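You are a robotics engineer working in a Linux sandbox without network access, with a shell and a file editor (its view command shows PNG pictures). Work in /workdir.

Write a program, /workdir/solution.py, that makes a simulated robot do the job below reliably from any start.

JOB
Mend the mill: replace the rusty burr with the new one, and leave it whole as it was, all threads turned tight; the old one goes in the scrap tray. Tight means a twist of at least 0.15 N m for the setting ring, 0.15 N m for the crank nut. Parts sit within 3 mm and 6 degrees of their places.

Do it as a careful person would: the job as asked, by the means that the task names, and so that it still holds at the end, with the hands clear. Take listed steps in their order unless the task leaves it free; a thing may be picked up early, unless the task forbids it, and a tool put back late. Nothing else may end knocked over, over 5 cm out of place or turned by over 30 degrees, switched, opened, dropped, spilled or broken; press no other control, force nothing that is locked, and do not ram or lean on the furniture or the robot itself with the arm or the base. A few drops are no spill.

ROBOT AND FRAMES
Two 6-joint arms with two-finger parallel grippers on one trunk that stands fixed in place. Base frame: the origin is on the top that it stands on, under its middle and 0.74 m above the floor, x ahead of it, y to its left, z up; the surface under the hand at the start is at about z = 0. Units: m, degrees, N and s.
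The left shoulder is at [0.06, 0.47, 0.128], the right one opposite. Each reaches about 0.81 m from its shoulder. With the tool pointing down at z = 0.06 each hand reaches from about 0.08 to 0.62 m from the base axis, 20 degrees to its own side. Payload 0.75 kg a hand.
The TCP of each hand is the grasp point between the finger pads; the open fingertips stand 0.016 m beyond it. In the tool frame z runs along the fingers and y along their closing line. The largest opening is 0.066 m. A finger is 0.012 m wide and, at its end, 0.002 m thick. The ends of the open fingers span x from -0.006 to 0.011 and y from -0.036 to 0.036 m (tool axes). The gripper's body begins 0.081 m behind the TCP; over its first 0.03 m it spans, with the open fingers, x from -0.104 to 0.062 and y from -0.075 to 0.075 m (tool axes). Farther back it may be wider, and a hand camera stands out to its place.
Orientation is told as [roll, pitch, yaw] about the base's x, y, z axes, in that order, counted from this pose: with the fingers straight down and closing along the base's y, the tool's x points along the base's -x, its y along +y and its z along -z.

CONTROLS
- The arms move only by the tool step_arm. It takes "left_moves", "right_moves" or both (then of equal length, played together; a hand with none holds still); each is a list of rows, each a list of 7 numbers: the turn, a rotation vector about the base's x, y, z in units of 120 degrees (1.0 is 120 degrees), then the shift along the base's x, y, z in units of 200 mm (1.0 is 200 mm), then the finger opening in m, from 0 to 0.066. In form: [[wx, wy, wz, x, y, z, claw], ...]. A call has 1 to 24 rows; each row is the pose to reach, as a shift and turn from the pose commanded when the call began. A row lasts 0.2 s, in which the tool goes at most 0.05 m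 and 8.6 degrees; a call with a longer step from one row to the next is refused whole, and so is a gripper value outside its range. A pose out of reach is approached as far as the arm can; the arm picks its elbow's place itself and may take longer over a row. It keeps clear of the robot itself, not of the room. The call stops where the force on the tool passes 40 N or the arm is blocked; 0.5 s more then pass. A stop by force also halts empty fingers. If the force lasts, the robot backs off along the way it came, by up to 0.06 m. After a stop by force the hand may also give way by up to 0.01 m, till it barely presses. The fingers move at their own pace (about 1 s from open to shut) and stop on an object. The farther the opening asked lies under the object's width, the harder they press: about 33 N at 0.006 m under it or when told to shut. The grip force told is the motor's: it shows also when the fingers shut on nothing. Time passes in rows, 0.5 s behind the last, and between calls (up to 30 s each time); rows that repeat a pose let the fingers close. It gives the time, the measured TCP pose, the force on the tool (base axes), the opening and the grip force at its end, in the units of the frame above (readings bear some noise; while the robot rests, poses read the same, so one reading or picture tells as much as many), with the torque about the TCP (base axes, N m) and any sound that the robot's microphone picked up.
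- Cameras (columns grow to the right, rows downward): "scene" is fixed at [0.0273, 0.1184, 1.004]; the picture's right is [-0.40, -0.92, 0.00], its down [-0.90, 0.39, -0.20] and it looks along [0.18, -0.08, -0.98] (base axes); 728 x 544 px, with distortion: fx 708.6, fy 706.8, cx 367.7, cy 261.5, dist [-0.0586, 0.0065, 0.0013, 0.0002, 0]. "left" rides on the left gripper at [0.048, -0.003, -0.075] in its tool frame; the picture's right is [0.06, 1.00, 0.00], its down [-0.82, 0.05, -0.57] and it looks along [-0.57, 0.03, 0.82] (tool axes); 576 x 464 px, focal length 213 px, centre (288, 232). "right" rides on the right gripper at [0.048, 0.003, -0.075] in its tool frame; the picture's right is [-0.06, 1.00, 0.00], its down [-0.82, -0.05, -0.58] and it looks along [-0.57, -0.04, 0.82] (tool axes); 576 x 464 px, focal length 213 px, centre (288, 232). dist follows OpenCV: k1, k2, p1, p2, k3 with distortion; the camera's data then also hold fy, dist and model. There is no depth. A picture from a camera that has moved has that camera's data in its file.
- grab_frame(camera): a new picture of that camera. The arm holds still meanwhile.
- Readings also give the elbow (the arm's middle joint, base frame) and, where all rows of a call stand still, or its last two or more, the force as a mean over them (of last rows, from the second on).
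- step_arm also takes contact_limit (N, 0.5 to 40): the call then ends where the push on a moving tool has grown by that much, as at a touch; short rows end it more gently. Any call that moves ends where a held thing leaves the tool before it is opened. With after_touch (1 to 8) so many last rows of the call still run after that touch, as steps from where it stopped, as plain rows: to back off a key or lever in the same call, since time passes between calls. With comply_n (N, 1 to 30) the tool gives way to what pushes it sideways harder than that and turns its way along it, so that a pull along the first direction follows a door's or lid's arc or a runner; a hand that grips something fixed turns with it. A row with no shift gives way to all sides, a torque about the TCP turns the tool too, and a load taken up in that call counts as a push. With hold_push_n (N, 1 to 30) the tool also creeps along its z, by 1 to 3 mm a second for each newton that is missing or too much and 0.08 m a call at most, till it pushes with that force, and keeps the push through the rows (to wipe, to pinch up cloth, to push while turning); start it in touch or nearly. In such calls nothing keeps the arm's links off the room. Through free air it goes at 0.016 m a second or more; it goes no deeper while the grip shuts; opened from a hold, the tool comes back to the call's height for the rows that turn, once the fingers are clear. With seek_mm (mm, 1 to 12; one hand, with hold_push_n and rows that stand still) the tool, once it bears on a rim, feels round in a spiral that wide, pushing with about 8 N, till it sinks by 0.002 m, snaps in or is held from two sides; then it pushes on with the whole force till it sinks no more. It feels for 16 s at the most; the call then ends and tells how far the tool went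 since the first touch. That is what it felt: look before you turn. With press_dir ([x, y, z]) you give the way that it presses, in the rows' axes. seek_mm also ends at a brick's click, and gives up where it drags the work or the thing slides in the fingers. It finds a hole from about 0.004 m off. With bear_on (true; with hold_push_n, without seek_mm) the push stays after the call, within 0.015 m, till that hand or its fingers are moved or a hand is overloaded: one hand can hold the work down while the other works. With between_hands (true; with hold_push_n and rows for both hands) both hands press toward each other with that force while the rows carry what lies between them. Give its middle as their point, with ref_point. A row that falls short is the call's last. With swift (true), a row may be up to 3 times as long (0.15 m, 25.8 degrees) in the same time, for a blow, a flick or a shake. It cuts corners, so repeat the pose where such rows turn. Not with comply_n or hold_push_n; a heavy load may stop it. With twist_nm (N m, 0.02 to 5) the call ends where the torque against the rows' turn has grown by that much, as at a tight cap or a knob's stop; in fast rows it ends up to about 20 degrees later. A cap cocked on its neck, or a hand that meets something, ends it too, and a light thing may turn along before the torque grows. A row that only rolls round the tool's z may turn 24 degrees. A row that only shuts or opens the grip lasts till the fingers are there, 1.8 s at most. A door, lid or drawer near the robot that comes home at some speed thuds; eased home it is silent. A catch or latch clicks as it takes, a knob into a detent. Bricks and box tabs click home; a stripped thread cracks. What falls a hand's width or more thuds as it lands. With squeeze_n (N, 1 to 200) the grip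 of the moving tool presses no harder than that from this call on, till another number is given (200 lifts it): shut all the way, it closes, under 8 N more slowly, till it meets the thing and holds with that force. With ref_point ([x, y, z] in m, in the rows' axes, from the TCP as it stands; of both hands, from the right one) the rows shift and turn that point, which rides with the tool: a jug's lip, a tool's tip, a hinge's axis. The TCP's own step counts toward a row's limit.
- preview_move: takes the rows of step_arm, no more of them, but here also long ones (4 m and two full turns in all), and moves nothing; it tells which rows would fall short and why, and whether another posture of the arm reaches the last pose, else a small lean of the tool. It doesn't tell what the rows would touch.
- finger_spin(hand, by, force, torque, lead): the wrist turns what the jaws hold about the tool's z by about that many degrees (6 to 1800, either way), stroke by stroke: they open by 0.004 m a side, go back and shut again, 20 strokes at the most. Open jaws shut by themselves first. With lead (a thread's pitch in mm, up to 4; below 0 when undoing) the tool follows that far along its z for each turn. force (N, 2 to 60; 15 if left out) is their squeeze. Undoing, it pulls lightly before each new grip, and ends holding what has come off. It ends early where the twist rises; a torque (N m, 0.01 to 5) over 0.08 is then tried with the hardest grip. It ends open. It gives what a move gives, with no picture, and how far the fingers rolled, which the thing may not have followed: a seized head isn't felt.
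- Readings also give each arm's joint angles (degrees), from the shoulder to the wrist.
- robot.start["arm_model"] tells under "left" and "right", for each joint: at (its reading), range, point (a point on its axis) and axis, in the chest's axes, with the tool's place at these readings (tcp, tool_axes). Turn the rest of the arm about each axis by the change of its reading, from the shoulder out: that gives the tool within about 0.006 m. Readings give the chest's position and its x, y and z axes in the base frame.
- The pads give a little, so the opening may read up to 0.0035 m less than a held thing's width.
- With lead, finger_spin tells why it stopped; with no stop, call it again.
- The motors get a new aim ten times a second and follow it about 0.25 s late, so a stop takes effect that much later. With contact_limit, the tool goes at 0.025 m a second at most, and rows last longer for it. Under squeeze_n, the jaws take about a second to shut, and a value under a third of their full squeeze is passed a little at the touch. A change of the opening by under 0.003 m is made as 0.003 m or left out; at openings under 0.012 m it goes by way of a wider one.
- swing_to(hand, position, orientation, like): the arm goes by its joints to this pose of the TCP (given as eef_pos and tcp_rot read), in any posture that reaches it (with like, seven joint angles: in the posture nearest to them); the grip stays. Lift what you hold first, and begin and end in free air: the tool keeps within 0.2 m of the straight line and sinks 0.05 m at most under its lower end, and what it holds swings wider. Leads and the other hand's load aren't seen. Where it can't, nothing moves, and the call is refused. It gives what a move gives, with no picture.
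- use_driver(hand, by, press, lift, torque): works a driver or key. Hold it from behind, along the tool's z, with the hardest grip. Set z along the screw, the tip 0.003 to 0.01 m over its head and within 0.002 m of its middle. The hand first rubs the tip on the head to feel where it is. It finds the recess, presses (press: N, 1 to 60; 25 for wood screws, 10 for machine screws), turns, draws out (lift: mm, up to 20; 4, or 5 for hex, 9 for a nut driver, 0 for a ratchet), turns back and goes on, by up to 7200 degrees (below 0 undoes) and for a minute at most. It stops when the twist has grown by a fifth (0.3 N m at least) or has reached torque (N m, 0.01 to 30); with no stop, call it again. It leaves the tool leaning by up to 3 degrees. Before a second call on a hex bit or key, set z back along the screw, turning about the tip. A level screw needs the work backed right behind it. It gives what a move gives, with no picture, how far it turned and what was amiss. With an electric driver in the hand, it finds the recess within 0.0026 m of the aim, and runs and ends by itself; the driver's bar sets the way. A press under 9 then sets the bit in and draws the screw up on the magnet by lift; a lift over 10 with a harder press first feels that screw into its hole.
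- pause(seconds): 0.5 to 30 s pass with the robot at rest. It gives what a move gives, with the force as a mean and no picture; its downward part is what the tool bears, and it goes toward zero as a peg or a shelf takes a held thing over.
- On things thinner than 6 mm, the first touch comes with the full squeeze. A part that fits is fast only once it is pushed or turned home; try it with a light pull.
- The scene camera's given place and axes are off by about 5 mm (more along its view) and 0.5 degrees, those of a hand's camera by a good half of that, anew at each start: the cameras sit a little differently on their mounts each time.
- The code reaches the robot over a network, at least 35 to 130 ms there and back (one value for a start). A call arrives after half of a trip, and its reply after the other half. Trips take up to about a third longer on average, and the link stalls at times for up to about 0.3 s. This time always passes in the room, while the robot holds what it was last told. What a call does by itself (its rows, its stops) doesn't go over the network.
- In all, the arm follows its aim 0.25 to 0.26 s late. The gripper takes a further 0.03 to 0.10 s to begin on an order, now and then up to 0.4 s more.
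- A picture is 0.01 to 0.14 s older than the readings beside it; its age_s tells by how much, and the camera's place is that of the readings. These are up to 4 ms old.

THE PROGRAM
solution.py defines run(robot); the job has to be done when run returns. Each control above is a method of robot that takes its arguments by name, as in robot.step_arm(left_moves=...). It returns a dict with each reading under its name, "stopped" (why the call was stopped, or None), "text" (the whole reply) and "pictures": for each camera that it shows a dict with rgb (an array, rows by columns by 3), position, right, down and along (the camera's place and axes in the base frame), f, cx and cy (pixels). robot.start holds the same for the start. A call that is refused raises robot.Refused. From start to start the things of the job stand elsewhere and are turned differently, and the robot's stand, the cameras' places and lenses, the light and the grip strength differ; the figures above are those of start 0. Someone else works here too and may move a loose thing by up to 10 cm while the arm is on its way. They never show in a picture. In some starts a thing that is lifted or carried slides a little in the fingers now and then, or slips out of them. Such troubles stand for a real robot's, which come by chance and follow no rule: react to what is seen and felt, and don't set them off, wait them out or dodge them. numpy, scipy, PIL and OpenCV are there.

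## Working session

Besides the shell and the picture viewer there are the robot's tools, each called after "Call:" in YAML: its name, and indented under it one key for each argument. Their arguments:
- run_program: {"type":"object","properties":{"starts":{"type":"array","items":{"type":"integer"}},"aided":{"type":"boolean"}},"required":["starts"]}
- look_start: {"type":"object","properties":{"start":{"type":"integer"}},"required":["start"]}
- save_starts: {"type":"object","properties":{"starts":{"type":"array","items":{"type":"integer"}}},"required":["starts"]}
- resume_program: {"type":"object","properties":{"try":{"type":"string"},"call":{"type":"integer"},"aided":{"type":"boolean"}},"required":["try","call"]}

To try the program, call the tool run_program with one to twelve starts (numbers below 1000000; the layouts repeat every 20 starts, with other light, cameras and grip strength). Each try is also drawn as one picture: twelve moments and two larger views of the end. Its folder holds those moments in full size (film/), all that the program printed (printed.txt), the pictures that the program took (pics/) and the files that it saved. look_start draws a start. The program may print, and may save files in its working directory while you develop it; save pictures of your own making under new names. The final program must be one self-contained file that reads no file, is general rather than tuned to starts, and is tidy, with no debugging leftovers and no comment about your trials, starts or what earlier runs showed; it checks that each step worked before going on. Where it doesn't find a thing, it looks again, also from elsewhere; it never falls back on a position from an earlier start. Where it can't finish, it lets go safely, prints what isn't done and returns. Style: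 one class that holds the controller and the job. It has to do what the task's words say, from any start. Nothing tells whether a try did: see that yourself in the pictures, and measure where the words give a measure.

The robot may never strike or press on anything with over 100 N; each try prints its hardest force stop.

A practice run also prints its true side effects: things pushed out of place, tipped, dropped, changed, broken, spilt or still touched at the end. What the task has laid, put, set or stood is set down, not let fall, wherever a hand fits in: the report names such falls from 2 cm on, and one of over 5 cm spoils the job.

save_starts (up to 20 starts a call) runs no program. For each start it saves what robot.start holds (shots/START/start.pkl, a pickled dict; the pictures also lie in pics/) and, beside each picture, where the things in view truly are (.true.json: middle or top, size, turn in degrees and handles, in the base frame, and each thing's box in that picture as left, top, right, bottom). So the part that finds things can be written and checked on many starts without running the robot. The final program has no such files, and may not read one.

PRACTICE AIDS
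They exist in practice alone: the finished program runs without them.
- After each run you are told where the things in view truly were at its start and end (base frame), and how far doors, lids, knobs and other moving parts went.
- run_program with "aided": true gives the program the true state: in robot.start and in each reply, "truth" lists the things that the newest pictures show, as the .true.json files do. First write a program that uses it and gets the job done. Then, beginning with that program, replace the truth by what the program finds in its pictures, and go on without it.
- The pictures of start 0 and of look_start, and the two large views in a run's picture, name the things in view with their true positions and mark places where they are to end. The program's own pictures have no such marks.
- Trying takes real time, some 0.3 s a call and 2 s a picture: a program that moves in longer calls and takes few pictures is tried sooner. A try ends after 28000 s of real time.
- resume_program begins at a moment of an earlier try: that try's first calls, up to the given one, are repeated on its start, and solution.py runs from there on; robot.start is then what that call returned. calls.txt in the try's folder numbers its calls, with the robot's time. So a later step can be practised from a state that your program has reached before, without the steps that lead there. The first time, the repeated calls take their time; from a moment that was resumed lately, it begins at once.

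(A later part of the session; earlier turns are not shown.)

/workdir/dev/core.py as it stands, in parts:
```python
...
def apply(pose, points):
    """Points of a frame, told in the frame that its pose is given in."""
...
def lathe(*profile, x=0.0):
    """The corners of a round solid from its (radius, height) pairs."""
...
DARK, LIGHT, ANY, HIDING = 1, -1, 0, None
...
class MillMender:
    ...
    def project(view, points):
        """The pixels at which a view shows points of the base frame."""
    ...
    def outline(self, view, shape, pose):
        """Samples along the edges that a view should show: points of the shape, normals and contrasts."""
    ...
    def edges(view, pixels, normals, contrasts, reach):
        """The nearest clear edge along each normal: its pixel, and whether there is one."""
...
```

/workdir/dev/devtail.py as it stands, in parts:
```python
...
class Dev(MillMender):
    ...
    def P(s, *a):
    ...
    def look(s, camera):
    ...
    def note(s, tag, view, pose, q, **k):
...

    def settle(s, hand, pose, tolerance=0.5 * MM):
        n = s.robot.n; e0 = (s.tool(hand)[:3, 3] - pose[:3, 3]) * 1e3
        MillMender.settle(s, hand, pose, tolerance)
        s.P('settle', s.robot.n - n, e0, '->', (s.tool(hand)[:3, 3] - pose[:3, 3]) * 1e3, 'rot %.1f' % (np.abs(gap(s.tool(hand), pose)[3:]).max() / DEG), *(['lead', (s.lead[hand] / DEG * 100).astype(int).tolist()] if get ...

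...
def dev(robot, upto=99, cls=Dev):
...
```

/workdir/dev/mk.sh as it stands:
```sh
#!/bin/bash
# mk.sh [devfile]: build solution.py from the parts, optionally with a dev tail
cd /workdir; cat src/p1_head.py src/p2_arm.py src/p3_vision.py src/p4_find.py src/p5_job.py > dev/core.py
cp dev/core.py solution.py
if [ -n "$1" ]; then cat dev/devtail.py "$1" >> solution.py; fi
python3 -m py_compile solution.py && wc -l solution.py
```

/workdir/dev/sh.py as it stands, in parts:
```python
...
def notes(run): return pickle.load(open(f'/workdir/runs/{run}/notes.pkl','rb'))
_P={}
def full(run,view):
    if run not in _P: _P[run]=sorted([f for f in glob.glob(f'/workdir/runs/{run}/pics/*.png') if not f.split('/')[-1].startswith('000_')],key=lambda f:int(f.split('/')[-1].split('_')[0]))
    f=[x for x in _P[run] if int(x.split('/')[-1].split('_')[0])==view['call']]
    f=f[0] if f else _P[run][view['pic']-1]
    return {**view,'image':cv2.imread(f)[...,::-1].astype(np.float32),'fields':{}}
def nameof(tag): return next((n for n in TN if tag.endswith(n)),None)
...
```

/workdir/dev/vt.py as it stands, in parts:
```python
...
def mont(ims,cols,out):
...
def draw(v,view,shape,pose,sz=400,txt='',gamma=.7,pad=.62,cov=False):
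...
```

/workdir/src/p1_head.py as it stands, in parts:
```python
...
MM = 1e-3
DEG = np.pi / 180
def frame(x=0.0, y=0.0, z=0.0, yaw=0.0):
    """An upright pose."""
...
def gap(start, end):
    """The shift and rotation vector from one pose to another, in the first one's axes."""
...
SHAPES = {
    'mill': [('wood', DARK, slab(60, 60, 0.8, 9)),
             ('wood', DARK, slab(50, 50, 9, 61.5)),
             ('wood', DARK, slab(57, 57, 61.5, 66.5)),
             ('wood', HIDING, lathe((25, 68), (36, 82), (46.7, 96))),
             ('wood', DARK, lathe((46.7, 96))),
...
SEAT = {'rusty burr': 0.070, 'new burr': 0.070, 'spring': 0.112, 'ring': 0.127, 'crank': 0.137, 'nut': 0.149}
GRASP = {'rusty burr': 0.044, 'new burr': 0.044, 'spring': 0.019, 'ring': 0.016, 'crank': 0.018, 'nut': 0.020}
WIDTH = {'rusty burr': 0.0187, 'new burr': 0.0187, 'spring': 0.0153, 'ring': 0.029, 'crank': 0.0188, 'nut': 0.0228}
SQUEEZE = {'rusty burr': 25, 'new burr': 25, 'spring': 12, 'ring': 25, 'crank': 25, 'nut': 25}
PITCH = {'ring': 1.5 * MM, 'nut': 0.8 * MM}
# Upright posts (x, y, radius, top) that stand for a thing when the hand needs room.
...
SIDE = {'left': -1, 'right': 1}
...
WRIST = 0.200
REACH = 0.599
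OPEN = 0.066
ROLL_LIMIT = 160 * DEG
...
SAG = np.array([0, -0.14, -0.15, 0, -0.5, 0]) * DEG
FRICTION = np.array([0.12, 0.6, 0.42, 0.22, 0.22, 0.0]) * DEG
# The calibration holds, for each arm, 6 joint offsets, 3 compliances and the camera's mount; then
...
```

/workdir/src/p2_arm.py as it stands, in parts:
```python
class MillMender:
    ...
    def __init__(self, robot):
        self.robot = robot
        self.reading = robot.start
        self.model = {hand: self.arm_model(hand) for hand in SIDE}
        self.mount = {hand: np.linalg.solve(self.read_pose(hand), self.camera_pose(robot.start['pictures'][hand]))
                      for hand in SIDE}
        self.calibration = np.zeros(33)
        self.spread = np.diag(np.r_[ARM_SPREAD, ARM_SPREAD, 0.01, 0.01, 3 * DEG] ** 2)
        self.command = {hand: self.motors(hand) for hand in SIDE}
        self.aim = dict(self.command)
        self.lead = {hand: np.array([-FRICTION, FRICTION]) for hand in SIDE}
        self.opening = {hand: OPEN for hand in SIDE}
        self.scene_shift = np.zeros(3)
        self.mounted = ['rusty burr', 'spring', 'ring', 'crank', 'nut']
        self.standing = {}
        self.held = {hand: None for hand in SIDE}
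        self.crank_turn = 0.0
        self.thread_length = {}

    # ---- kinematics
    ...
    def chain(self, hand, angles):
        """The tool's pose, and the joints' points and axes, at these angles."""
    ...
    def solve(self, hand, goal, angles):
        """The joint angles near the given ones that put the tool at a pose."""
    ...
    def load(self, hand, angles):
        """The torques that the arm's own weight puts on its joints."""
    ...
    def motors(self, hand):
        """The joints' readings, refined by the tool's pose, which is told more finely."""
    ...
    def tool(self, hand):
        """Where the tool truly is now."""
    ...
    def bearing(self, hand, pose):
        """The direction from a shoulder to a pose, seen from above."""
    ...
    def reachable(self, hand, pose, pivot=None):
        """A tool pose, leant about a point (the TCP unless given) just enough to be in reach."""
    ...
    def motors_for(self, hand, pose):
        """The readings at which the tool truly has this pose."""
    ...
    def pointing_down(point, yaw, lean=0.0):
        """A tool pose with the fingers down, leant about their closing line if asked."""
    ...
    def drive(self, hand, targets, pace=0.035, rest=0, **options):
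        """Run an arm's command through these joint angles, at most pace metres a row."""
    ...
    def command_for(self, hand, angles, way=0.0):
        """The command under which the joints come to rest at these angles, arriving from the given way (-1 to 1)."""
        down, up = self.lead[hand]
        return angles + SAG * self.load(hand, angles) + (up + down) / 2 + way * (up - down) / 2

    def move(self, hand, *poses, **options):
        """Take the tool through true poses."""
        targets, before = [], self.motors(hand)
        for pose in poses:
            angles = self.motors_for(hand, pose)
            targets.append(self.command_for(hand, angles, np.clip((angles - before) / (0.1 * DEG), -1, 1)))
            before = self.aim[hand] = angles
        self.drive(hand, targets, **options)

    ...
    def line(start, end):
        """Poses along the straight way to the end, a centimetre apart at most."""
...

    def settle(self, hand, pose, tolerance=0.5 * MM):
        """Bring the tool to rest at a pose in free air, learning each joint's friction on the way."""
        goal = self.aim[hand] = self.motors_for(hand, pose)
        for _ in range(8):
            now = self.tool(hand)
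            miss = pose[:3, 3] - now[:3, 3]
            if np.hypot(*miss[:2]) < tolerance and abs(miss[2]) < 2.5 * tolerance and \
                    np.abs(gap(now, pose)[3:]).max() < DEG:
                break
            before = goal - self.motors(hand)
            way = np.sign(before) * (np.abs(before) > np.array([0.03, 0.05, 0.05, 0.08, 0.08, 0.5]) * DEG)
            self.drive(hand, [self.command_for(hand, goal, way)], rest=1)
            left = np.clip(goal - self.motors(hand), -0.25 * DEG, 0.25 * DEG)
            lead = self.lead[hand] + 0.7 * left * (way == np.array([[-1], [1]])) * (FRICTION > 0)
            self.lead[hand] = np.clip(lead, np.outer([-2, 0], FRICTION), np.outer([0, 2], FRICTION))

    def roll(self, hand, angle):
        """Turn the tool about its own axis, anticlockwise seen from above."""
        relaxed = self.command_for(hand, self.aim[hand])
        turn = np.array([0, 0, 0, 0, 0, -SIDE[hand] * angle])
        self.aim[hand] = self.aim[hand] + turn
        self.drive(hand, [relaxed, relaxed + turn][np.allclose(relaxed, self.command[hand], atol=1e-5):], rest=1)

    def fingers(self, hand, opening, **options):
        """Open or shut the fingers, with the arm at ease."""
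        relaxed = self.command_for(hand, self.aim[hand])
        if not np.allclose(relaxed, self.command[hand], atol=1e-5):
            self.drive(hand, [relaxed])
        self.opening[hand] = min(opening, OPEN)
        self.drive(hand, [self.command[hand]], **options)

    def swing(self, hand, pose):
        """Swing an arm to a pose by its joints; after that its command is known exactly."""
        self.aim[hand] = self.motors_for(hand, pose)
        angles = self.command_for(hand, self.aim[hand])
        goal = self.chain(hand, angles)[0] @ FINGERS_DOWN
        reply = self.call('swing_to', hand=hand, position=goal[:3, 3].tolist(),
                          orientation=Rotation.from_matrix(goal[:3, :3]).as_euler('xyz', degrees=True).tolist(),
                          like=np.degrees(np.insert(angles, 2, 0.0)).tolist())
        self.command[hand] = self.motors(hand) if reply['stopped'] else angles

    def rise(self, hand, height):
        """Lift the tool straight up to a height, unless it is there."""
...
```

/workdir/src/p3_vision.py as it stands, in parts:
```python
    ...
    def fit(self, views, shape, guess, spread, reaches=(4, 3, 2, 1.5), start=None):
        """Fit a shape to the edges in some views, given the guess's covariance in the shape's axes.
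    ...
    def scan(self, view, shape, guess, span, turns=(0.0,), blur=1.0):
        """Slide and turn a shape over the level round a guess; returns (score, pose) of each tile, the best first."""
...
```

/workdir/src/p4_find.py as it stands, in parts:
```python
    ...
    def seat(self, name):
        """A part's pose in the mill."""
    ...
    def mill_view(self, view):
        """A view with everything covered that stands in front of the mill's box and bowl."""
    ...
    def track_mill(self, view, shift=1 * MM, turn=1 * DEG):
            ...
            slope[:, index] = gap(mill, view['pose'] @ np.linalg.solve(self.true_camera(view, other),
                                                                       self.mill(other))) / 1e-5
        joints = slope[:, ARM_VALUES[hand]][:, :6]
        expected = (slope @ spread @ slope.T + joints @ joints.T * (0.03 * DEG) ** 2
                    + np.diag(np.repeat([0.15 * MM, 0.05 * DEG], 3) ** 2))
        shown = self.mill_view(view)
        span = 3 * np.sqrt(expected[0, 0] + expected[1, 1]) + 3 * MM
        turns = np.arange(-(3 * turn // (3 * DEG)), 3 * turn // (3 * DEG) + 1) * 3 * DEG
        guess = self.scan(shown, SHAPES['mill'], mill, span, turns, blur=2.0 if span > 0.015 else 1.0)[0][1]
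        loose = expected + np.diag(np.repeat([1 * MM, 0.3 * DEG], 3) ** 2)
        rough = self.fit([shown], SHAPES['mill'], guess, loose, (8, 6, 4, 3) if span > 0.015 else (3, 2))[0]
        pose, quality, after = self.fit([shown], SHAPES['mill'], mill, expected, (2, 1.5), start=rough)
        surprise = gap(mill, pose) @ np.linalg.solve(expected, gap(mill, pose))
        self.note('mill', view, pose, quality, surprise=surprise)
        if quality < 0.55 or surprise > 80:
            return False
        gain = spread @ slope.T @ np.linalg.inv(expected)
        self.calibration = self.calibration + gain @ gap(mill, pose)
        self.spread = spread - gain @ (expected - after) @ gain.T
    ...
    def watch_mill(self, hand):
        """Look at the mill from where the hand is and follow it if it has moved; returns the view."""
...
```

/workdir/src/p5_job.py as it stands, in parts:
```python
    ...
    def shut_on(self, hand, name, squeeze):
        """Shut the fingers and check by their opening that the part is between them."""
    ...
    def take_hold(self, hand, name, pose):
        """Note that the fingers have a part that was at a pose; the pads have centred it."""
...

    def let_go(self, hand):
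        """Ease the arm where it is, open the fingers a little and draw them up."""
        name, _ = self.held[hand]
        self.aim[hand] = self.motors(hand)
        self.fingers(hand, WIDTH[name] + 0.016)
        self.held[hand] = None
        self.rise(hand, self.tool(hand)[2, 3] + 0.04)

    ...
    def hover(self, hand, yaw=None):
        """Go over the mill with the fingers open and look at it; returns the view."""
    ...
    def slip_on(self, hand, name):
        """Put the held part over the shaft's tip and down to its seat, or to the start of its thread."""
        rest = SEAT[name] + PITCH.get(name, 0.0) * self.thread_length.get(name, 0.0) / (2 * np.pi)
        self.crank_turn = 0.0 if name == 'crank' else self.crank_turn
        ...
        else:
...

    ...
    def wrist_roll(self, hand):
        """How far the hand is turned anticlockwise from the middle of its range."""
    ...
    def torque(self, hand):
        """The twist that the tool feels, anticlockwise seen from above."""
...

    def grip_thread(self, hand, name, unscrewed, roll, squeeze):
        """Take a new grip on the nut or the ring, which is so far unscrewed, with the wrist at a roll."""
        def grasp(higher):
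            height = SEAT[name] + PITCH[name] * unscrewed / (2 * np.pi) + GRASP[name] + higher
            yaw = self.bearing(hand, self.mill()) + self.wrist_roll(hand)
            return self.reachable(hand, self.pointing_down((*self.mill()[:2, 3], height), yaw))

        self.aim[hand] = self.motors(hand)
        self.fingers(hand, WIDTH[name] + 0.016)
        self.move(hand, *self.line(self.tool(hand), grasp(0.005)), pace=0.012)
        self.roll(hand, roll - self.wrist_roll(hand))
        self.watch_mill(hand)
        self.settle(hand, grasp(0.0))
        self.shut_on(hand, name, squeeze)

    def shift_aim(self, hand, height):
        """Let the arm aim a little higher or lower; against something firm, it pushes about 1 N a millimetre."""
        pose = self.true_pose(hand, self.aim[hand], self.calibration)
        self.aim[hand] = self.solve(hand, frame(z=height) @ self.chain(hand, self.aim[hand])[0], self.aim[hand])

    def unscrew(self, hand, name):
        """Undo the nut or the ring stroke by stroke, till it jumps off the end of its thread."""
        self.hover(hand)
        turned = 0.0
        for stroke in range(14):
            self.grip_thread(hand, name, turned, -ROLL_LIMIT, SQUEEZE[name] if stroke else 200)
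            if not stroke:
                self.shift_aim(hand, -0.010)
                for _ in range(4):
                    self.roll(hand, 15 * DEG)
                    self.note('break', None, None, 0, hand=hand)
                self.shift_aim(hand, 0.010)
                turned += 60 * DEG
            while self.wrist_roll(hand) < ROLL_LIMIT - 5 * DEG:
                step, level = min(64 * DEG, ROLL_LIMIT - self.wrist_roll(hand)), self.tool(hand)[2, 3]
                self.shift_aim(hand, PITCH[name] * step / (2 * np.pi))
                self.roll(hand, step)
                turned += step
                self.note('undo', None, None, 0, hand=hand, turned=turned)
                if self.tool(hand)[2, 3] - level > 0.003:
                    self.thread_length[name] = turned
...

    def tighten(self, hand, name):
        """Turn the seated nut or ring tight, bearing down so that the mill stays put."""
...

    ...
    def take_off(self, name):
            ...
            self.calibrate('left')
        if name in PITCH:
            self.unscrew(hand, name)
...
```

View /workdir/v/a.png

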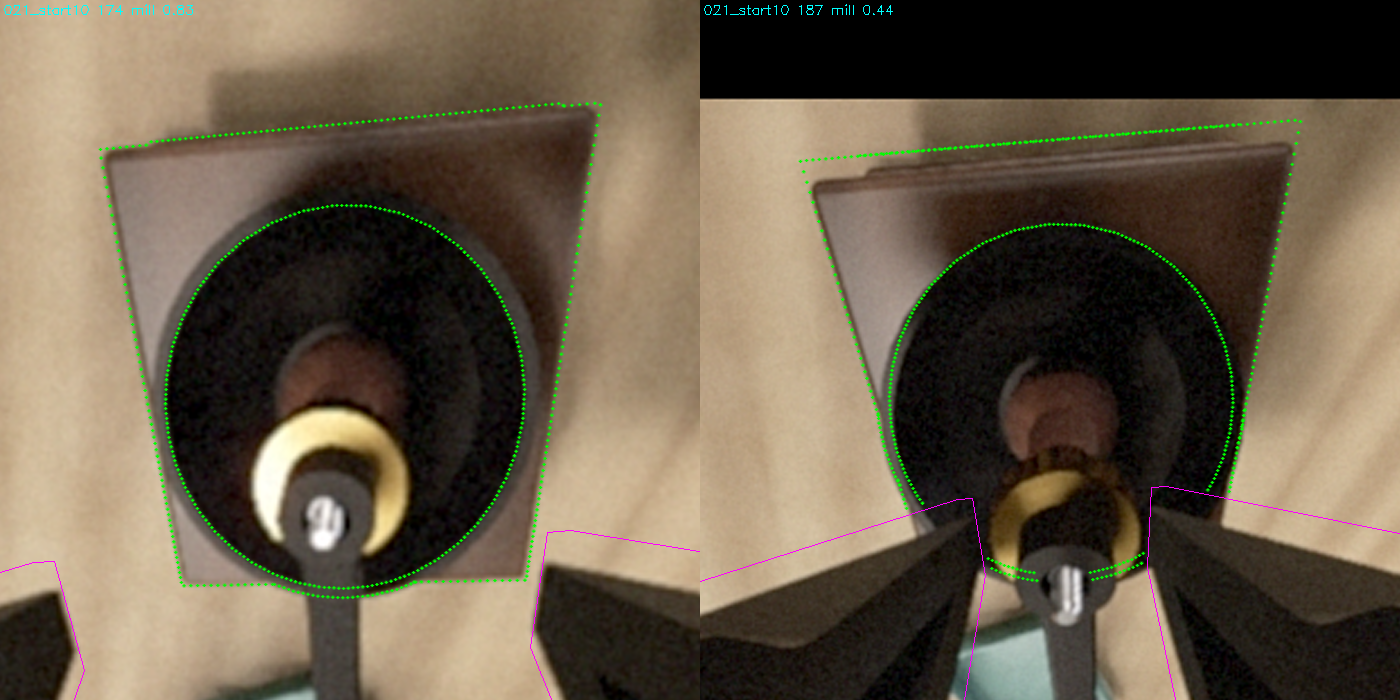

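```bash
cd /workdir; python3 - <<'E'
import re
def sub(f,a,b,n=1):
    s=open(f).read(); assert s.count(a)>=1,(f,a); open(f,'w').write(s.replace(a,b) if n==0 else s.replace(a,b,n))
def between(f,a,b,new):
    s=open(f).read(); i=s.index(a); j=s.index(b,i); open(f,'w').write(s[:i]+new+s[j:])
h,a,v,f,j=['src/'+x for x in('p1_head.py','p2_arm.py','p3_vision.py','p4_find.py','p5_job.py')]
sub(h,"FRICTION = np.array([0.12, 0.6, 0.42, 0.22, 0.22, 0.0]) * DEG","FRICTION = np.array([0.1, 0.6, 0.2, 0.12, 0.12, 0.0]) * DEG")
sub(h,"REACH = 0.599","REACH = 0.595")
sub(h,"PITCH = {'ring': 1.5 * MM, 'nut': 0.8 * MM}","# How far the threaded parts rise per radian, and how far they turn from their seat till they are free.\nLEAD = {'ring': 1.5 * MM / (2 * np.pi), 'nut': 0.8 * MM / (2 * np.pi)}\nTHREAD = {'ring': 3 * 2 * np.pi, 'nut': 6 * 2 * np.pi}")
sub(a,"        self.lead = {hand: np.array([-FRICTION, FRICTION]) for hand in SIDE}\n","") if 'self.lead = {' in open(a).read() else sub(h,"        self.lead = {hand: np.array([-FRICTION, FRICTION]) for hand in SIDE}\n","")
for x in (h,a):
    s=open(x).read(); open(x,'w').write(s.replace("        self.thread_length = {}\n",""))
between(a,"        down, up = self.lead[hand]","    def move(","        return angles + SAG * self.load(hand, angles) + way * FRICTION\n\n")
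between(a,"    def settle(","    def roll(",'''    def settle(self, hand, pose, tolerance=0.5 * MM):
        """Bring the tool to rest at a pose in free air, correcting what friction leaves over."""
        goal = self.aim[hand] = self.motors_for(hand, pose)
        extra = np.zeros(6)
        for _ in range(8):
            now = self.tool(hand)
            miss = pose[:3, 3] - now[:3, 3]
            if np.hypot(*miss[:2]) < tolerance and abs(miss[2]) < 3 * tolerance and \\
                    np.abs(gap(now, pose)[3:]).max() < DEG:
                break
            before = goal - self.motors(hand)
            way = np.sign(before) * (np.abs(before) > np.array([0.03, 0.05, 0.05, 0.08, 0.08, 0.5]) * DEG)
            self.drive(hand, [self.command_for(hand, goal, way) + extra], rest=1)
            extra = extra + 0.5 * np.clip(goal - self.motors(hand), -0.2 * DEG, 0.2 * DEG)

    def ease(self, hand):
        """Take the lead against friction out of the command, so that the arm bears on nothing."""
        eased = self.command_for(hand, self.aim[hand])
        if not np.allclose(eased, self.command[hand], atol=1e-5):
            self.drive(hand, [eased])

''')
between(a,"    def fingers(","    def swing(",'''    def fingers(self, hand, opening, **options):
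        """Open or shut the fingers."""
        self.opening[hand] = min(opening, OPEN)
        self.drive(hand, [self.command[hand]], **options)

''')
between(f,"        guess = self.scan(shown, SHAPES['mill']","        surprise =",'''        scanned = self.scan(shown, SHAPES['mill'], mill, span, turns, blur=2.0 if span > 0.015 else 1.0)[0][1]
        loose = expected + np.diag(np.repeat([1 * MM, 0.3 * DEG], 3) ** 2)
        starts = [self.fit([shown], SHAPES['mill'], guess, loose, reaches)[0]
                  for guess, reaches in ((mill, (6, 4, 2)), (scanned, (8, 6, 4, 3) if span > 0.015 else (3, 2)))]
        pose, quality, after = max((self.fit([shown], SHAPES['mill'], mill, expected, (2, 1.5), start) for start in starts),
                                   key=lambda result: result[1])
''')
sub(j,"""        self.aim[hand] = self.motors(hand)
        self.fingers(hand, WIDTH[name] + 0.016)
        self.held[hand] = None
""","""        self.release(hand, name)
        self.held[hand] = None
""")
sub(j,"    def let_go(self, hand):\n        \"\"\"Ease the arm where it is, open the fingers a little and draw them up.\"\"\"","""    def release(self, hand, name):
        \"\"\"Ease the arm where it is and open the fingers a little round a part.\"\"\"
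        self.aim[hand] = self.motors(hand)
        self.ease(hand)
        self.fingers(hand, WIDTH[name] + 0.016)

    def let_go(self, hand):
        \"\"\"Leave the held part where it is and draw the fingers up.\"\"\"""")
sub(j,"rest = SEAT[name] + PITCH.get(name, 0.0) * self.thread_length.get(name, 0.0) / (2 * np.pi)","rest = SEAT[name] + (LEAD[name] * THREAD[name] if name in THREAD else 0.0)")
between(j,"    def grip_thread(","    def tighten(",'''    def grip_thread(self, hand, name, unscrewed, roll, squeeze):
        """Take a new grip on the nut or the ring, which is so far unscrewed, with the wrist at a roll."""
        foot = SEAT[name] + LEAD[name] * np.clip(unscrewed, 0.0, THREAD[name])

        def grasp(higher):
            yaw = self.bearing(hand, self.mill()) + self.wrist_roll(hand)
            return self.reachable(hand, self.pointing_down((*self.mill()[:2, 3], foot + GRASP[name] + higher), yaw))

        for _ in range(3):
            self.release(hand, name)
            self.move(hand, *self.line(self.tool(hand), grasp(0.004)), pace=0.012)
            self.roll(hand, roll - self.wrist_roll(hand))
            self.watch_mill(hand)
            self.settle(hand, grasp(0.0))
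            self.shut_on(hand, name, squeeze)
            self.note('grip', None, None, 0, hand=hand, goal=foot + GRASP[name])
            if abs(self.tool(hand)[2, 3] - foot - GRASP[name]) < 0.0035:
                break
        self.aim[hand] = self.motors(hand)
        return self.tool(hand)[2, 3] - foot

    def shift_aim(self, hand, height):
        """Let the arm aim a little higher or lower; against something firm, it pushes about 1 N a millimetre."""
        self.aim[hand] = self.solve(hand, frame(z=height) @ self.chain(hand, self.aim[hand])[0], self.aim[hand])

    def comes_free(self, hand, name, grip_height):
        """Try whether the unscrewed part lifts off; if the mill comes along, set it back."""
        level = self.tool(hand)[2, 3]
        for _ in range(5):
            self.shift_aim(hand, 0.003)
            self.ease(hand)
            if self.tool(hand)[2, 3] - level > 0.003:
                break
        view = self.mill_view(self.look(hand))
        spread = np.diag([1 * MM, 1 * MM, 3 * MM, 2 * DEG, 2 * DEG, 2 * DEG]) ** 2
        mill, quality, _ = self.fit([view], SHAPES['mill'], self.mill(), spread, (6, 4, 3, 2, 1.5))
        self.note('lifted mill', view, mill, quality, hand=hand, goal=level)
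        if self.tool(hand)[2, 3] - level > 0.003 and mill[2, 3] < 0.002:
            self.take_hold(hand, name, frame(*self.mill()[:2, 3], self.tool(hand)[2, 3] - grip_height))
            return True
        self.move(hand, frame(z=level - self.tool(hand)[2, 3] - 0.002) @ self.tool(hand), rest=1)
        return False

    def unscrew(self, hand, name):
        """Undo the nut or the ring stroke by stroke, till it comes off its thread."""
        self.hover(hand)
        turned, total = 0.0, THREAD[name] + 100 * DEG
        stroke = total / np.ceil(total / (2 * ROLL_LIMIT))
        while turned < 2 * total:
            grip_height = self.grip_thread(hand, name, turned, ROLL_LIMIT - stroke, SQUEEZE[name] if turned else 200)
            if not turned:
                self.shift_aim(hand, -0.008)
                for _ in range(4):
                    self.roll(hand, 15 * DEG)
                    self.note('break', None, None, 0, hand=hand)
                self.aim[hand] = self.motors(hand)
                turned += 60 * DEG
            while self.wrist_roll(hand) < ROLL_LIMIT - 5 * DEG:
                step = min((110 if turned < THREAD[name] - np.pi else 45) * DEG, ROLL_LIMIT - self.wrist_roll(hand))
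                self.shift_aim(hand, LEAD[name] * step)
                self.roll(hand, step)
                turned += step
                self.note('undo', None, None, 0, hand=hand, turned=turned)
                if turned > THREAD[name] and self.torque(hand) < -0.14:
                    break
            if turned > THREAD[name] and self.comes_free(hand, name, grip_height):
                return
        raise RuntimeError(f'the {name} does not come off its thread')

    def screw_down(self, hand, name):
        """Run the nut or the ring down its thread till it seats."""
        left = THREAD[name]
        for _ in range(14):
            self.grip_thread(hand, name, left, ROLL_LIMIT, SQUEEZE[name])
            self.shift_aim(hand, -0.006)
            while self.wrist_roll(hand) > 5 * DEG - ROLL_LIMIT:
                step = min(np.clip(left - 100 * DEG, 10 * DEG, 110 * DEG), self.wrist_roll(hand) + ROLL_LIMIT)
                self.roll(hand, -step)
                left -= step
                self.note('screw', None, None, 0, hand=hand, turned=left)
                if self.torque(hand) > 0.14 and left < np.pi:
                    return
        raise RuntimeError(f'the {name} does not seat')

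''')
sub(j,"""        self.aim[hand] = self.motors(hand)
        self.fingers(hand, WIDTH[name] + 0.016)
        self.rise(hand, 0.205)""","""        self.release(hand, name)
        self.rise(hand, 0.205)""")
sub(j,"in PITCH","in THREAD",0)
sub('dev/devtail.py',""", *(['lead', (s.lead[hand] / DEG * 100).astype(int).tolist()] if getattr(s, 'verbose', 0) else []))""",")")
E
grep -n "PITCH\|thread_length\|self.lead" src/*; cat > dev/t3.py <<'E'


def run(robot):
    m = dev(robot, 1); h = 'right'
    b = m.bearing(h, m.mill())
    for yaw, lean, z in ((0, 50, .135), (0, 50, .11), (0, 35, .15), (0, 20, .18), (-25, 50, .135), (25, 50, .135)):
        pose = frame(*m.mill()[:2, 3], z, b + yaw * DEG) @ m.pointing_down((-.045 if lean > 30 else -.02, 0, 0), 0, lean * DEG)
        m.fingers(h, OPEN)
        m.move(h, frame(*m.mill()[:2, 3], .22, b) @ m.pointing_down((-.07, 0, 0), 0, 30 * DEG), pose, rest=2)
        v = m.look(h)
        for n in ('nut', 'ring', 'spring', 'rusty burr', 'crank'): m.note('side ' + n, v, m.seat(n), 0)
    pickle.dump(m.notes, open('notes.pkl', 'wb'))
E
dev/mk.sh dev/t3.py
```

```text
1327 solution.py
```

```bash
cd /workdir; sed -i 's/(0, 50, .135), (0, 50, .11)/(0, 50, .15), (0, 50, .125)/' dev/t3.py; dev/mk.sh dev/t3.py
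```

```text
1327 solution.py
```

Call:
run_program:
  starts: [0]
  aided: true

```text
start 0: the program ran to its end; ended at 63 s after 43 calls; force stops 0; side effects: none; picture: runs/023_start0/film.png
truly, at the start (base frame, m): spice mill box middle [0.21, 0.0, 0.08], turned 63.0 degrees; new burr middle [0.321, -0.212, 0.029], turned 34.0 degrees; mill crank middle [0.23, 0.037, 0.157], turned 63.0 degrees; setting ring middle [0.21, 0.0, 0.132], turned 63.0 degrees; crank nut middle [0.21, 0.0, 0.161], turned 63.0 degrees; rusty burr middle [0.21, 0.0, 0.091], turned 63.0 degrees; scrap tray top [0.291, 0.189, 0.004], turned 97.0 degrees; scrap tray middle [0.291, 0.189, 0.012], turned 97.0 degrees; mill parts board middle [0.308, -0.257, 0.009], turned 90.0 degrees
truly, at the end (base frame, m): spice mill box middle [0.21, 0.0, 0.08], turned 63.0 degrees; new burr middle [0.321, -0.212, 0.029], turned 34.0 degrees; mill spring middle [0.21, 0.0, 0.12], turned 63.0 degrees; mill crank middle [0.23, 0.037, 0.157], turned 63.0 degrees; setting ring middle [0.21, 0.0, 0.132], turned 63.0 degrees; crank nut middle [0.21, 0.0, 0.161], turned 63.0 degrees; rusty burr middle [0.21, 0.0, 0.091], turned 63.0 degrees; scrap tray top [0.291, 0.189, 0.004], turned 97.0 degrees; mill parts board middle [0.308, -0.257, 0.009], turned 90.0 degrees; scrap tray middle [0.291, 0.189, 0.012], turned 97.0 degrees
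```

```bash
cd /workdir; tail -5 runs/023_start0/log.txt | cut -c1-200; cat > dev/b2.py <<'E'
import sys; sys.argv=['x']; exec(open('/workdir/dev/sh.py').read().split("if __name__")[0])
run='023_start0'; N=notes(run); ims=[]
calls=sorted({n['view']['call'] for n in N if n['tag'].startswith('side')})
for c in calls[:4]:
    ns=[n for n in N if n['view']['call']==c and n['tag'].startswith('side')]
    V=full(run,ns[0]['view']); M0=ns[0]['pose']; P=np.r_[M0[:2,3],.14]
    x=v.project(V,P[None])[0]; r=.042*213/np.linalg.norm(P-V['pose'][:3,3]); S=760; k=S/2/r
    M=np.array([[k,0,S/2-k*x[0]],[0,k,S/2-k*x[1]]]); im=cv2.warpAffine((255*(V['image']/255.)**.6).astype(np.uint8),M,(S,S),flags=cv2.INTER_CUBIC)
    for n in ns:
        p,_,_=v.outline(V,SHAPES[nameof(n['tag'])],n['pose'])
        for q in v.project(V,apply(n['pose'],p)): cv2.circle(im,tuple(int(16*a) for a in M@[*q,1]),16,(0,255,0),-1,cv2.LINE_AA,4)
    ims.append(im)
mont(ims,2,'/workdir/v/a.png')
E
python3 dev/b2.py
```

```text
  43   62.4 side nut r q0.00 at [ 205.1    1.6  149.0] y62.4 t0.0 err [-4.9  1.6  0.0] rel [ 0.0  0.0  0.0] T0
  43   62.4 side ring r q0.00 at [ 205.1    1.6  127.0] y62.4 t0.0 err [-4.9  1.6  0.0] rel [ 0.0  0.0  0.0] T0
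  43   62.4 side spring r q0.00 at [ 205.1    1.6  112.0] y62.4 t0.0 err [-4.9  1.6  0.0] rel [ 0.0  0.0  0.0] T0
  43   62.4 side rusty burr r q0.00 at [ 205.1    1.6   70.0] y62.4 t0.0 err [-4.9  1.6  0.0] rel [ 0.0  0.0  0.0] T0
  43   62.4 side crank r q0.00 at [ 205.1    1.6  137.0] y62.4 t0.0 err [-5.8  2.0  0.0] ey-0.6 T0
```

View /workdir/v/a.png

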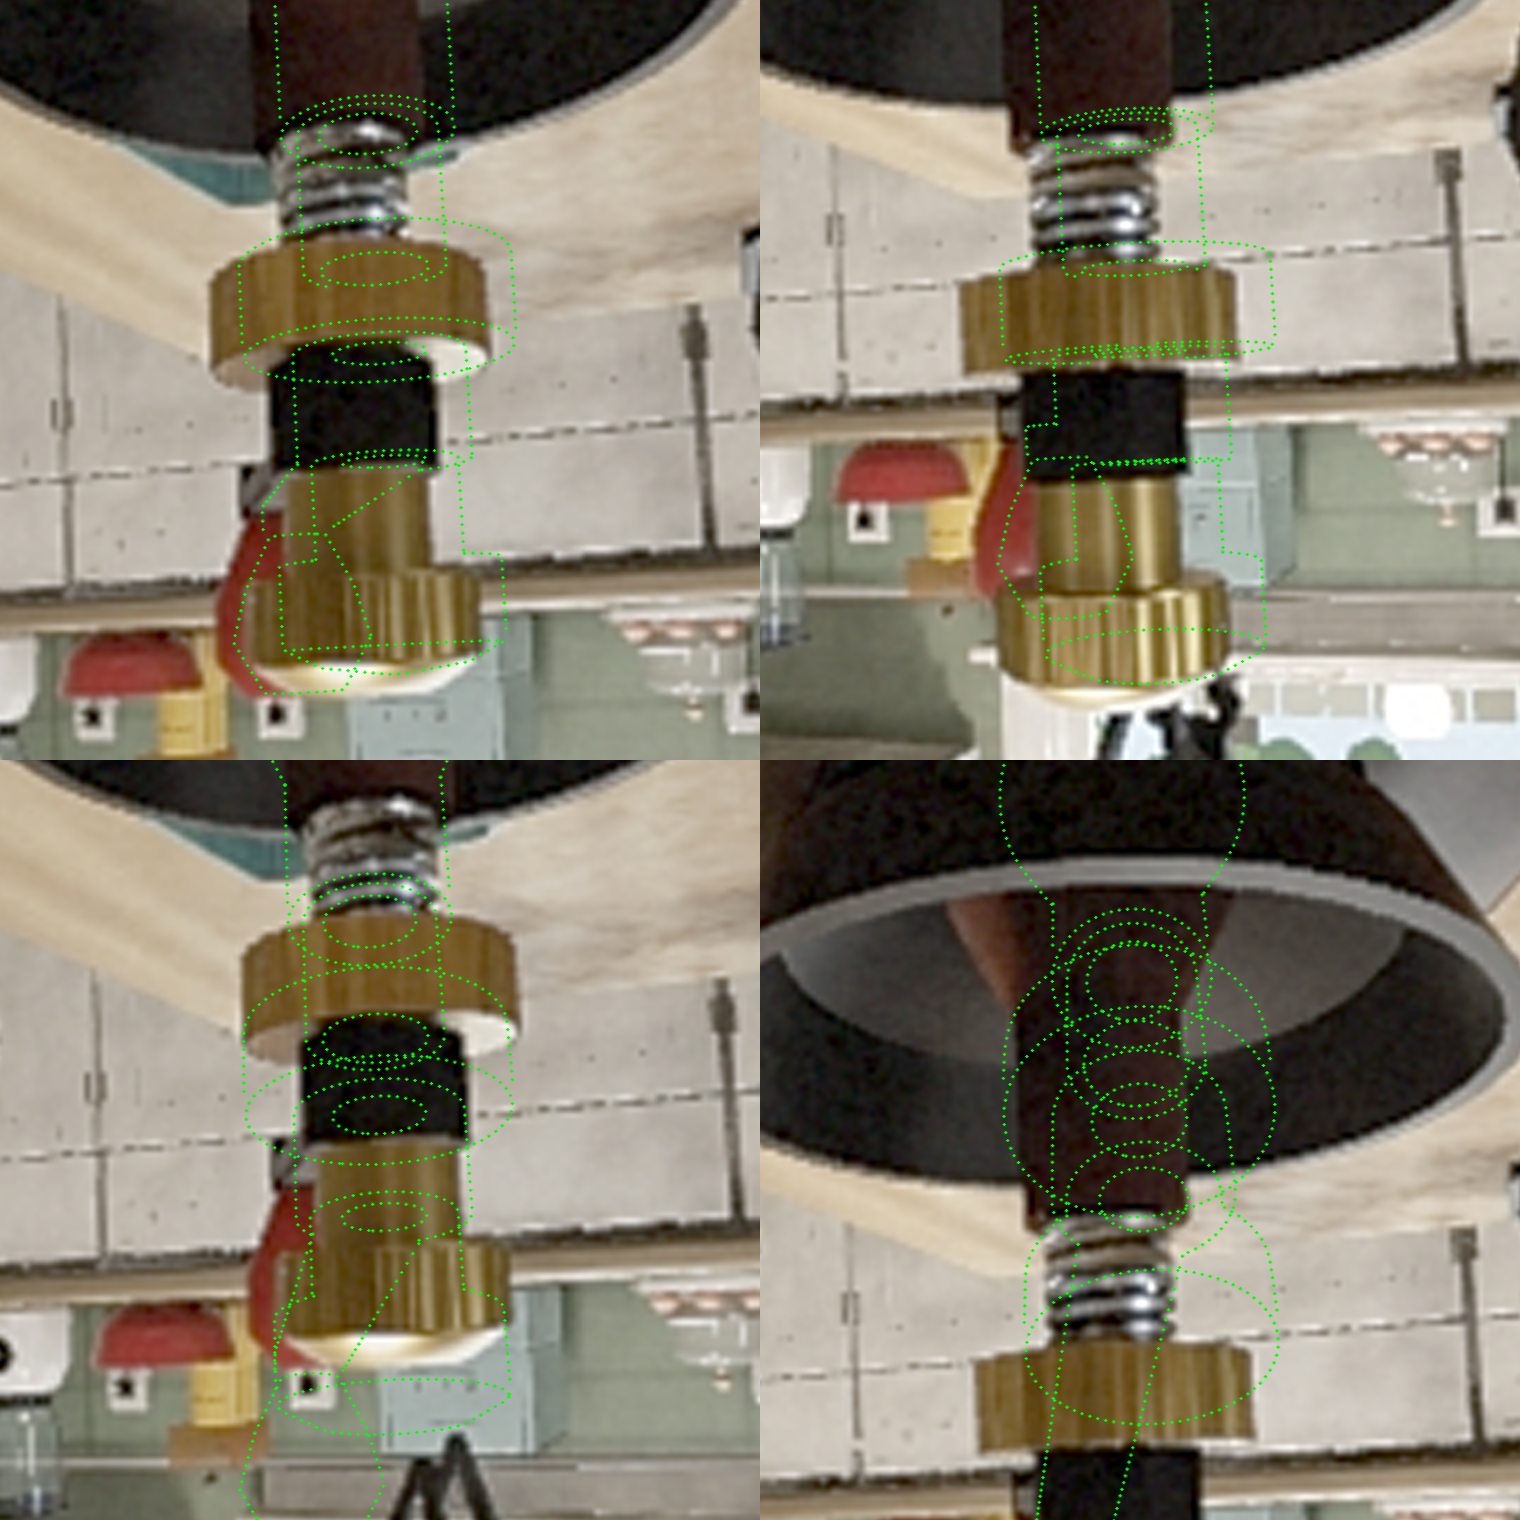

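```bash
cd /workdir; ls runs/023_start0/pics | grep png | tr '\n' ' '; grep grab runs/023_start0/calls.txt | tr '\n' ';'; ls runs/021_start10/pics | grep png | tr '\n' ' '; grep grab runs/021_start10/calls.txt | tr '\n' ';'
```

```text
000_left.png 000_right.png 000_scene.png 003_scene.png 007_right.png 009_right.png 012_right.png 014_right.png 017_right.png 019_right.png 022_right.png 024_right.png 029_scene.png 034_right.png 037_right.png 041_right.png 044_right.png 048_right.png 051_right.png 3 3.9 s grab_frame;6 9.7 s grab_frame;8 13.8 s grab_frame;10 17.8 s grab_frame;12 21.9 s grab_frame;14 25.3 s grab_frame;16 28.3 s grab_frame;18 30.5 s grab_frame;20 32.8 s grab_frame;24 36.8 s grab_frame;28 44.0 s grab_frame;31 47.3 s grab_frame;34 50.7 s grab_frame;37 53.9 s grab_frame;40 57.8 s grab_frame;43 62.5 s grab_frame;000_left.png 000_right.png 000_scene.png 003_scene.png 007_right.png 009_right.png 012_right.png 014_right.png 017_right.png 019_right.png 022_right.png 024_right.png 029_scene.png 034_right.png 040_right.png 068_right.png 092_right.png 112_right.png 128_right.png 151_right.png 166_right.png 185_right.png 190_right.png 191_scene.png 197_right.png 204_right.png 218_right.png 219_scene.png 220_right.png 3 3.8 s grab_frame;6 9.3 s grab_frame;8 13.3 s grab_frame;10 17.4 s grab_frame;12 21.2 s grab_frame;14 24.5 s grab_frame;16 27.5 s grab_frame;18 29.8 s grab_frame;20 32.0 s grab_frame;24 36.1 s grab_frame;28 42.9 s grab_frame;33 49.5 s grab_frame;56 78.2 s grab_frame;76 104.4 s grab_frame;93 126.8 s grab_frame;107 146.6 s grab_frame;127 172.7 s grab_frame;140 191.4 s grab_frame;157 211.9 s grab_frame;161 221.4 s grab_frame;162 221.5 s grab_frame;168 228.3 s grab_frame;174 237.8 s grab_frame;187 251.9 s grab_frame;188 256.5 s grab_frame;189 256.7 s grab_frame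;
```

```bash
cd /workdir; python3 - <<'E'
s=open('dev/sh.py').read()
s=s.replace("""    f=[x for x in _P[run] if int(x.split('/')[-1].split('_')[0])==view['call']]
    f=f[0] if f else _P[run][view['pic']-1]
""","""    f=_P[run][view['pic']-1]
""")
open('dev/sh.py','w').write(s)
E
sed -i 's/calls\[:4\]/calls[:4]/' dev/b2.py; python3 dev/b2.py
```

```text
(no output)
```

View /workdir/v/a.png

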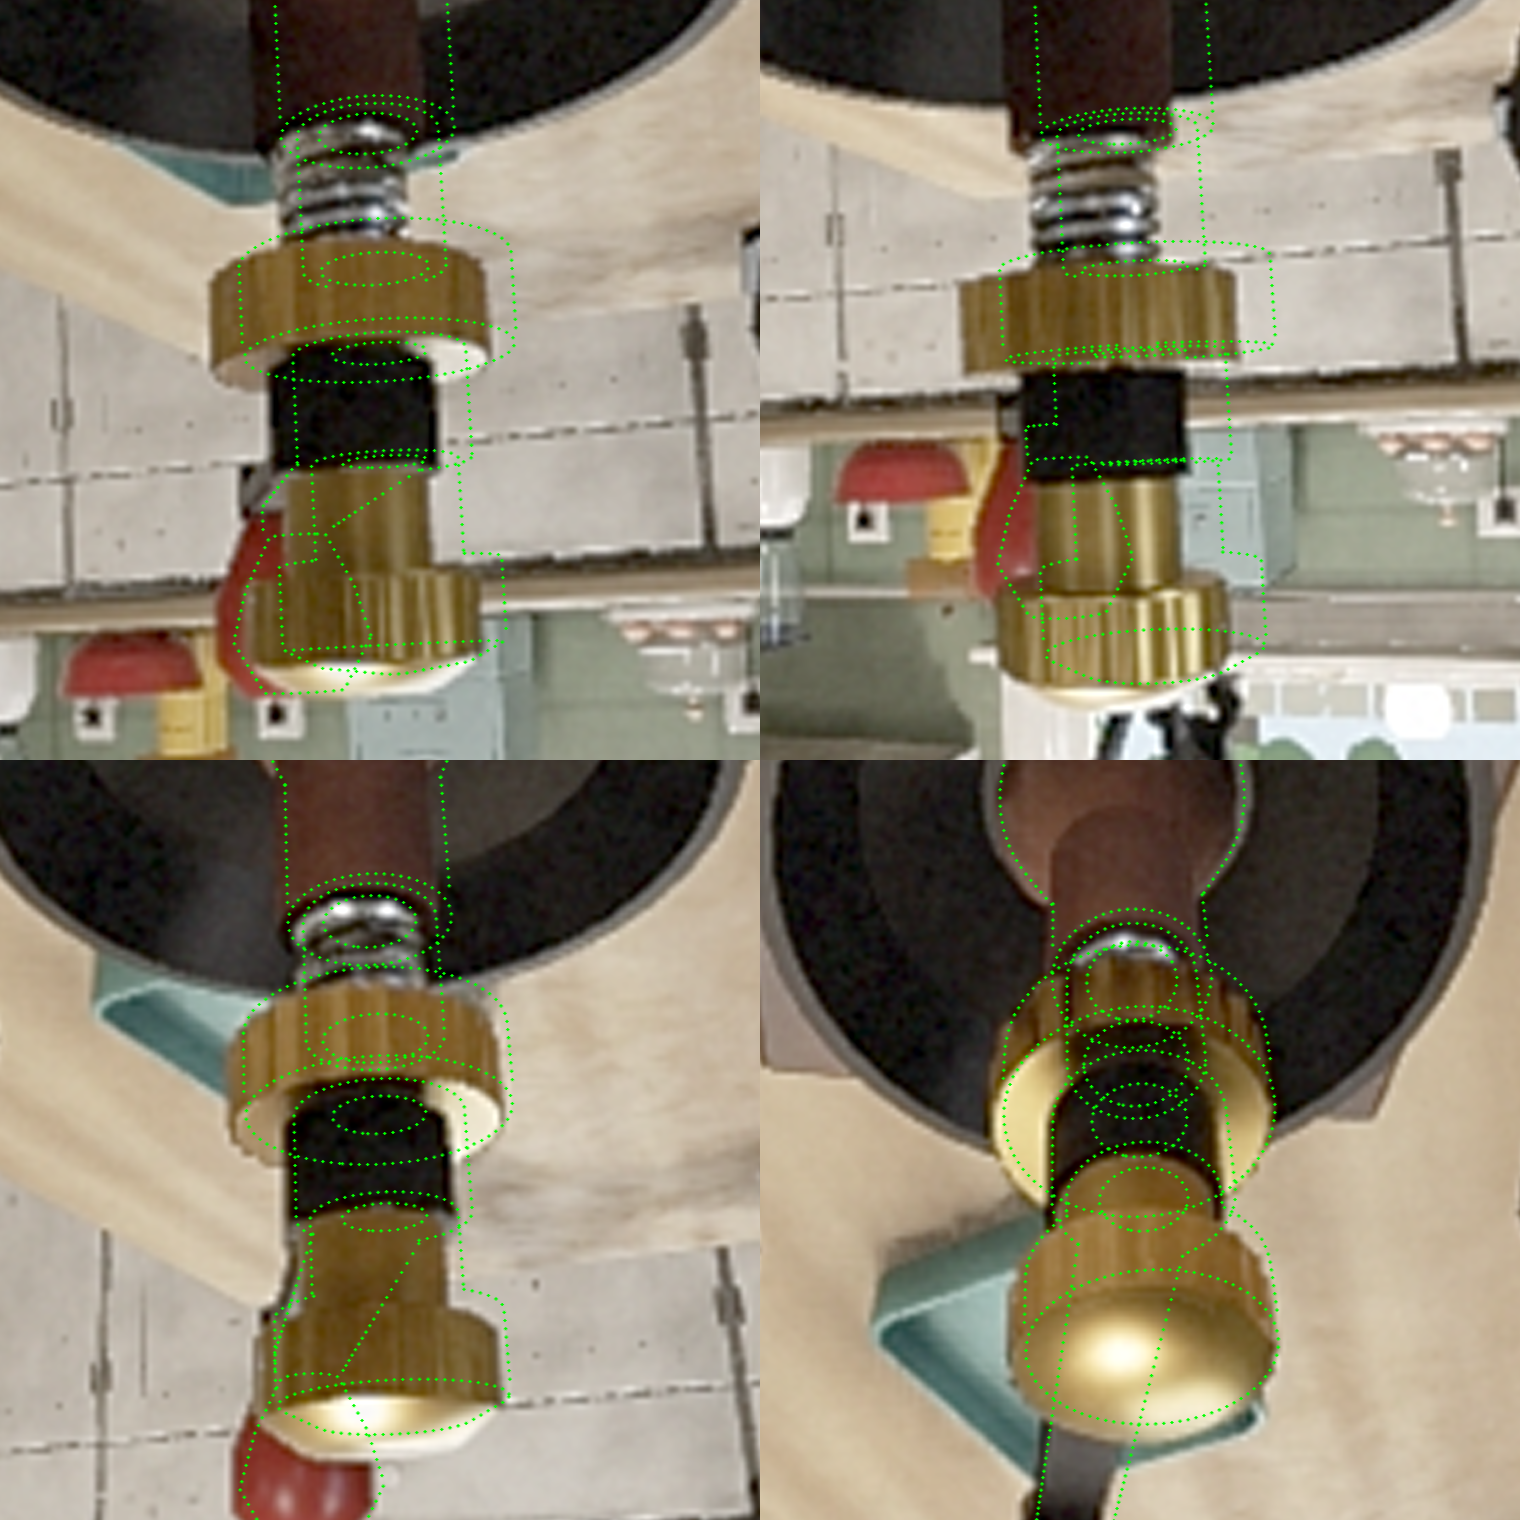

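```bash
cd /workdir; cat > dev/b3.py <<'E'
import sys; sys.argv=['x']; exec(open('/workdir/dev/sh.py').read().split("if __name__")[0])
from scipy.optimize import least_squares
run='023_start0'; N=notes(run)
ns=[n for n in N if n['tag']=='side nut']; VS=[full(run,n['view']) for n in ns]; M0=ns[0]['pose']@frame(z=-.149)
P0=dict(stem=9.7,spr=7.9,ring=15,r0=127,r1=137,hub=9.5,h1=149,neck=8,n1=160,head=12,n2=169,d1=171,d2=172)
def shape(p):
    return [('stem',ANY,lathe((p['stem'],100),(p['stem'],112))),('spr',ANY,lathe((p['spr'],112),(p['spr'],127))),('ring',ANY,lathe((p['ring'],p['r0']),(p['ring'],p['r1']))),('rt',ANY,lathe((p['ring']-.2,p['r1']))),
     ('hub',ANY,lathe((p['hub'],137),(p['hub'],p['h1']))),('brass',ANY,lathe((p['neck'],p['h1']),(p['neck'],p['n1']))),('brass',ANY,lathe((p['head'],p['n1']),(p['head'],p['n2']))),('dome',ANY,lathe((p['head']-.3,p['n2']),(8,p['d1']),(1,p['d2'])))]
sp=np.diag([3*MM,3*MM,3*MM,1.5*DEG,1.5*DEG,.1*DEG])**2
M1=M0@frame(z=.14); sh=lambda p:[(a,b,c-[0,0,.14]) for a,b,c in shape(p)]
poses=[v.fit([V],sh(P0),M1,sp,(14,10,8,6,4,3,2))[0] for V in VS]
def score(p):
    t=0
    for i,V in enumerate(VS):
        T=v.fit([V],sh(p),M1,sp,(2,1.5),start=poses[i])[0]
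        P,n,c=v.outline(V,sh(p),T); x=v.project(V,apply(T,P)); e,ok=v.edges(V,x,n,c,2); d=((e-x)*n).sum(1); t+=(ok*np.exp(-d**2/.5)).mean()
    return t/len(VS)
p=dict(P0); best=score(p); print(best)
for st in (.6,.3,.15):
  for it in range(2):
    for k in p:
        for d in (st,-st):
            q=dict(p); q[k]+=d; s=score(q)
            if s>best: best,p=s,q; break
  print(round(best,3),{k:round(x,2) for k,x in p.items()})
ims=[draw(v,V,sh(p),v.fit([V],sh(p),M1,sp,(2,1.5),start=poses[i])[0],520,pad=.55) for i,V in enumerate(VS)]
mont(ims,3,'/workdir/v/a.png')
E
time python3 dev/b3.py
```

```text
0.4905899712058372
0.591 {'stem': 9.7, 'spr': 7.3, 'ring': 15, 'r0': 127, 'r1': 137.0, 'hub': 9.5, 'h1': 148.4, 'neck': 8, 'n1': 160, 'head': 12.6, 'n2': 168.4, 'd1': 171.6, 'd2': 171.4}
0.616 {'stem': 9.4, 'spr': 7.3, 'ring': 15, 'r0': 127, 'r1': 137.0, 'hub': 9.2, 'h1': 148.7, 'neck': 8, 'n1': 159.7, 'head': 12.6, 'n2': 168.7, 'd1': 171.6, 'd2': 171.4}
0.621 {'stem': 9.4, 'spr': 7.15, 'ring': 15, 'r0': 127.15, 'r1': 137.15, 'hub': 9.2, 'h1': 148.85, 'neck': 8, 'n1': 159.85, 'head': 12.6, 'n2': 168.7, 'd1': 171.6, 'd2': 171.4}
real	0m10.869s
user	0m10.716s
sys	0m0.132s
```

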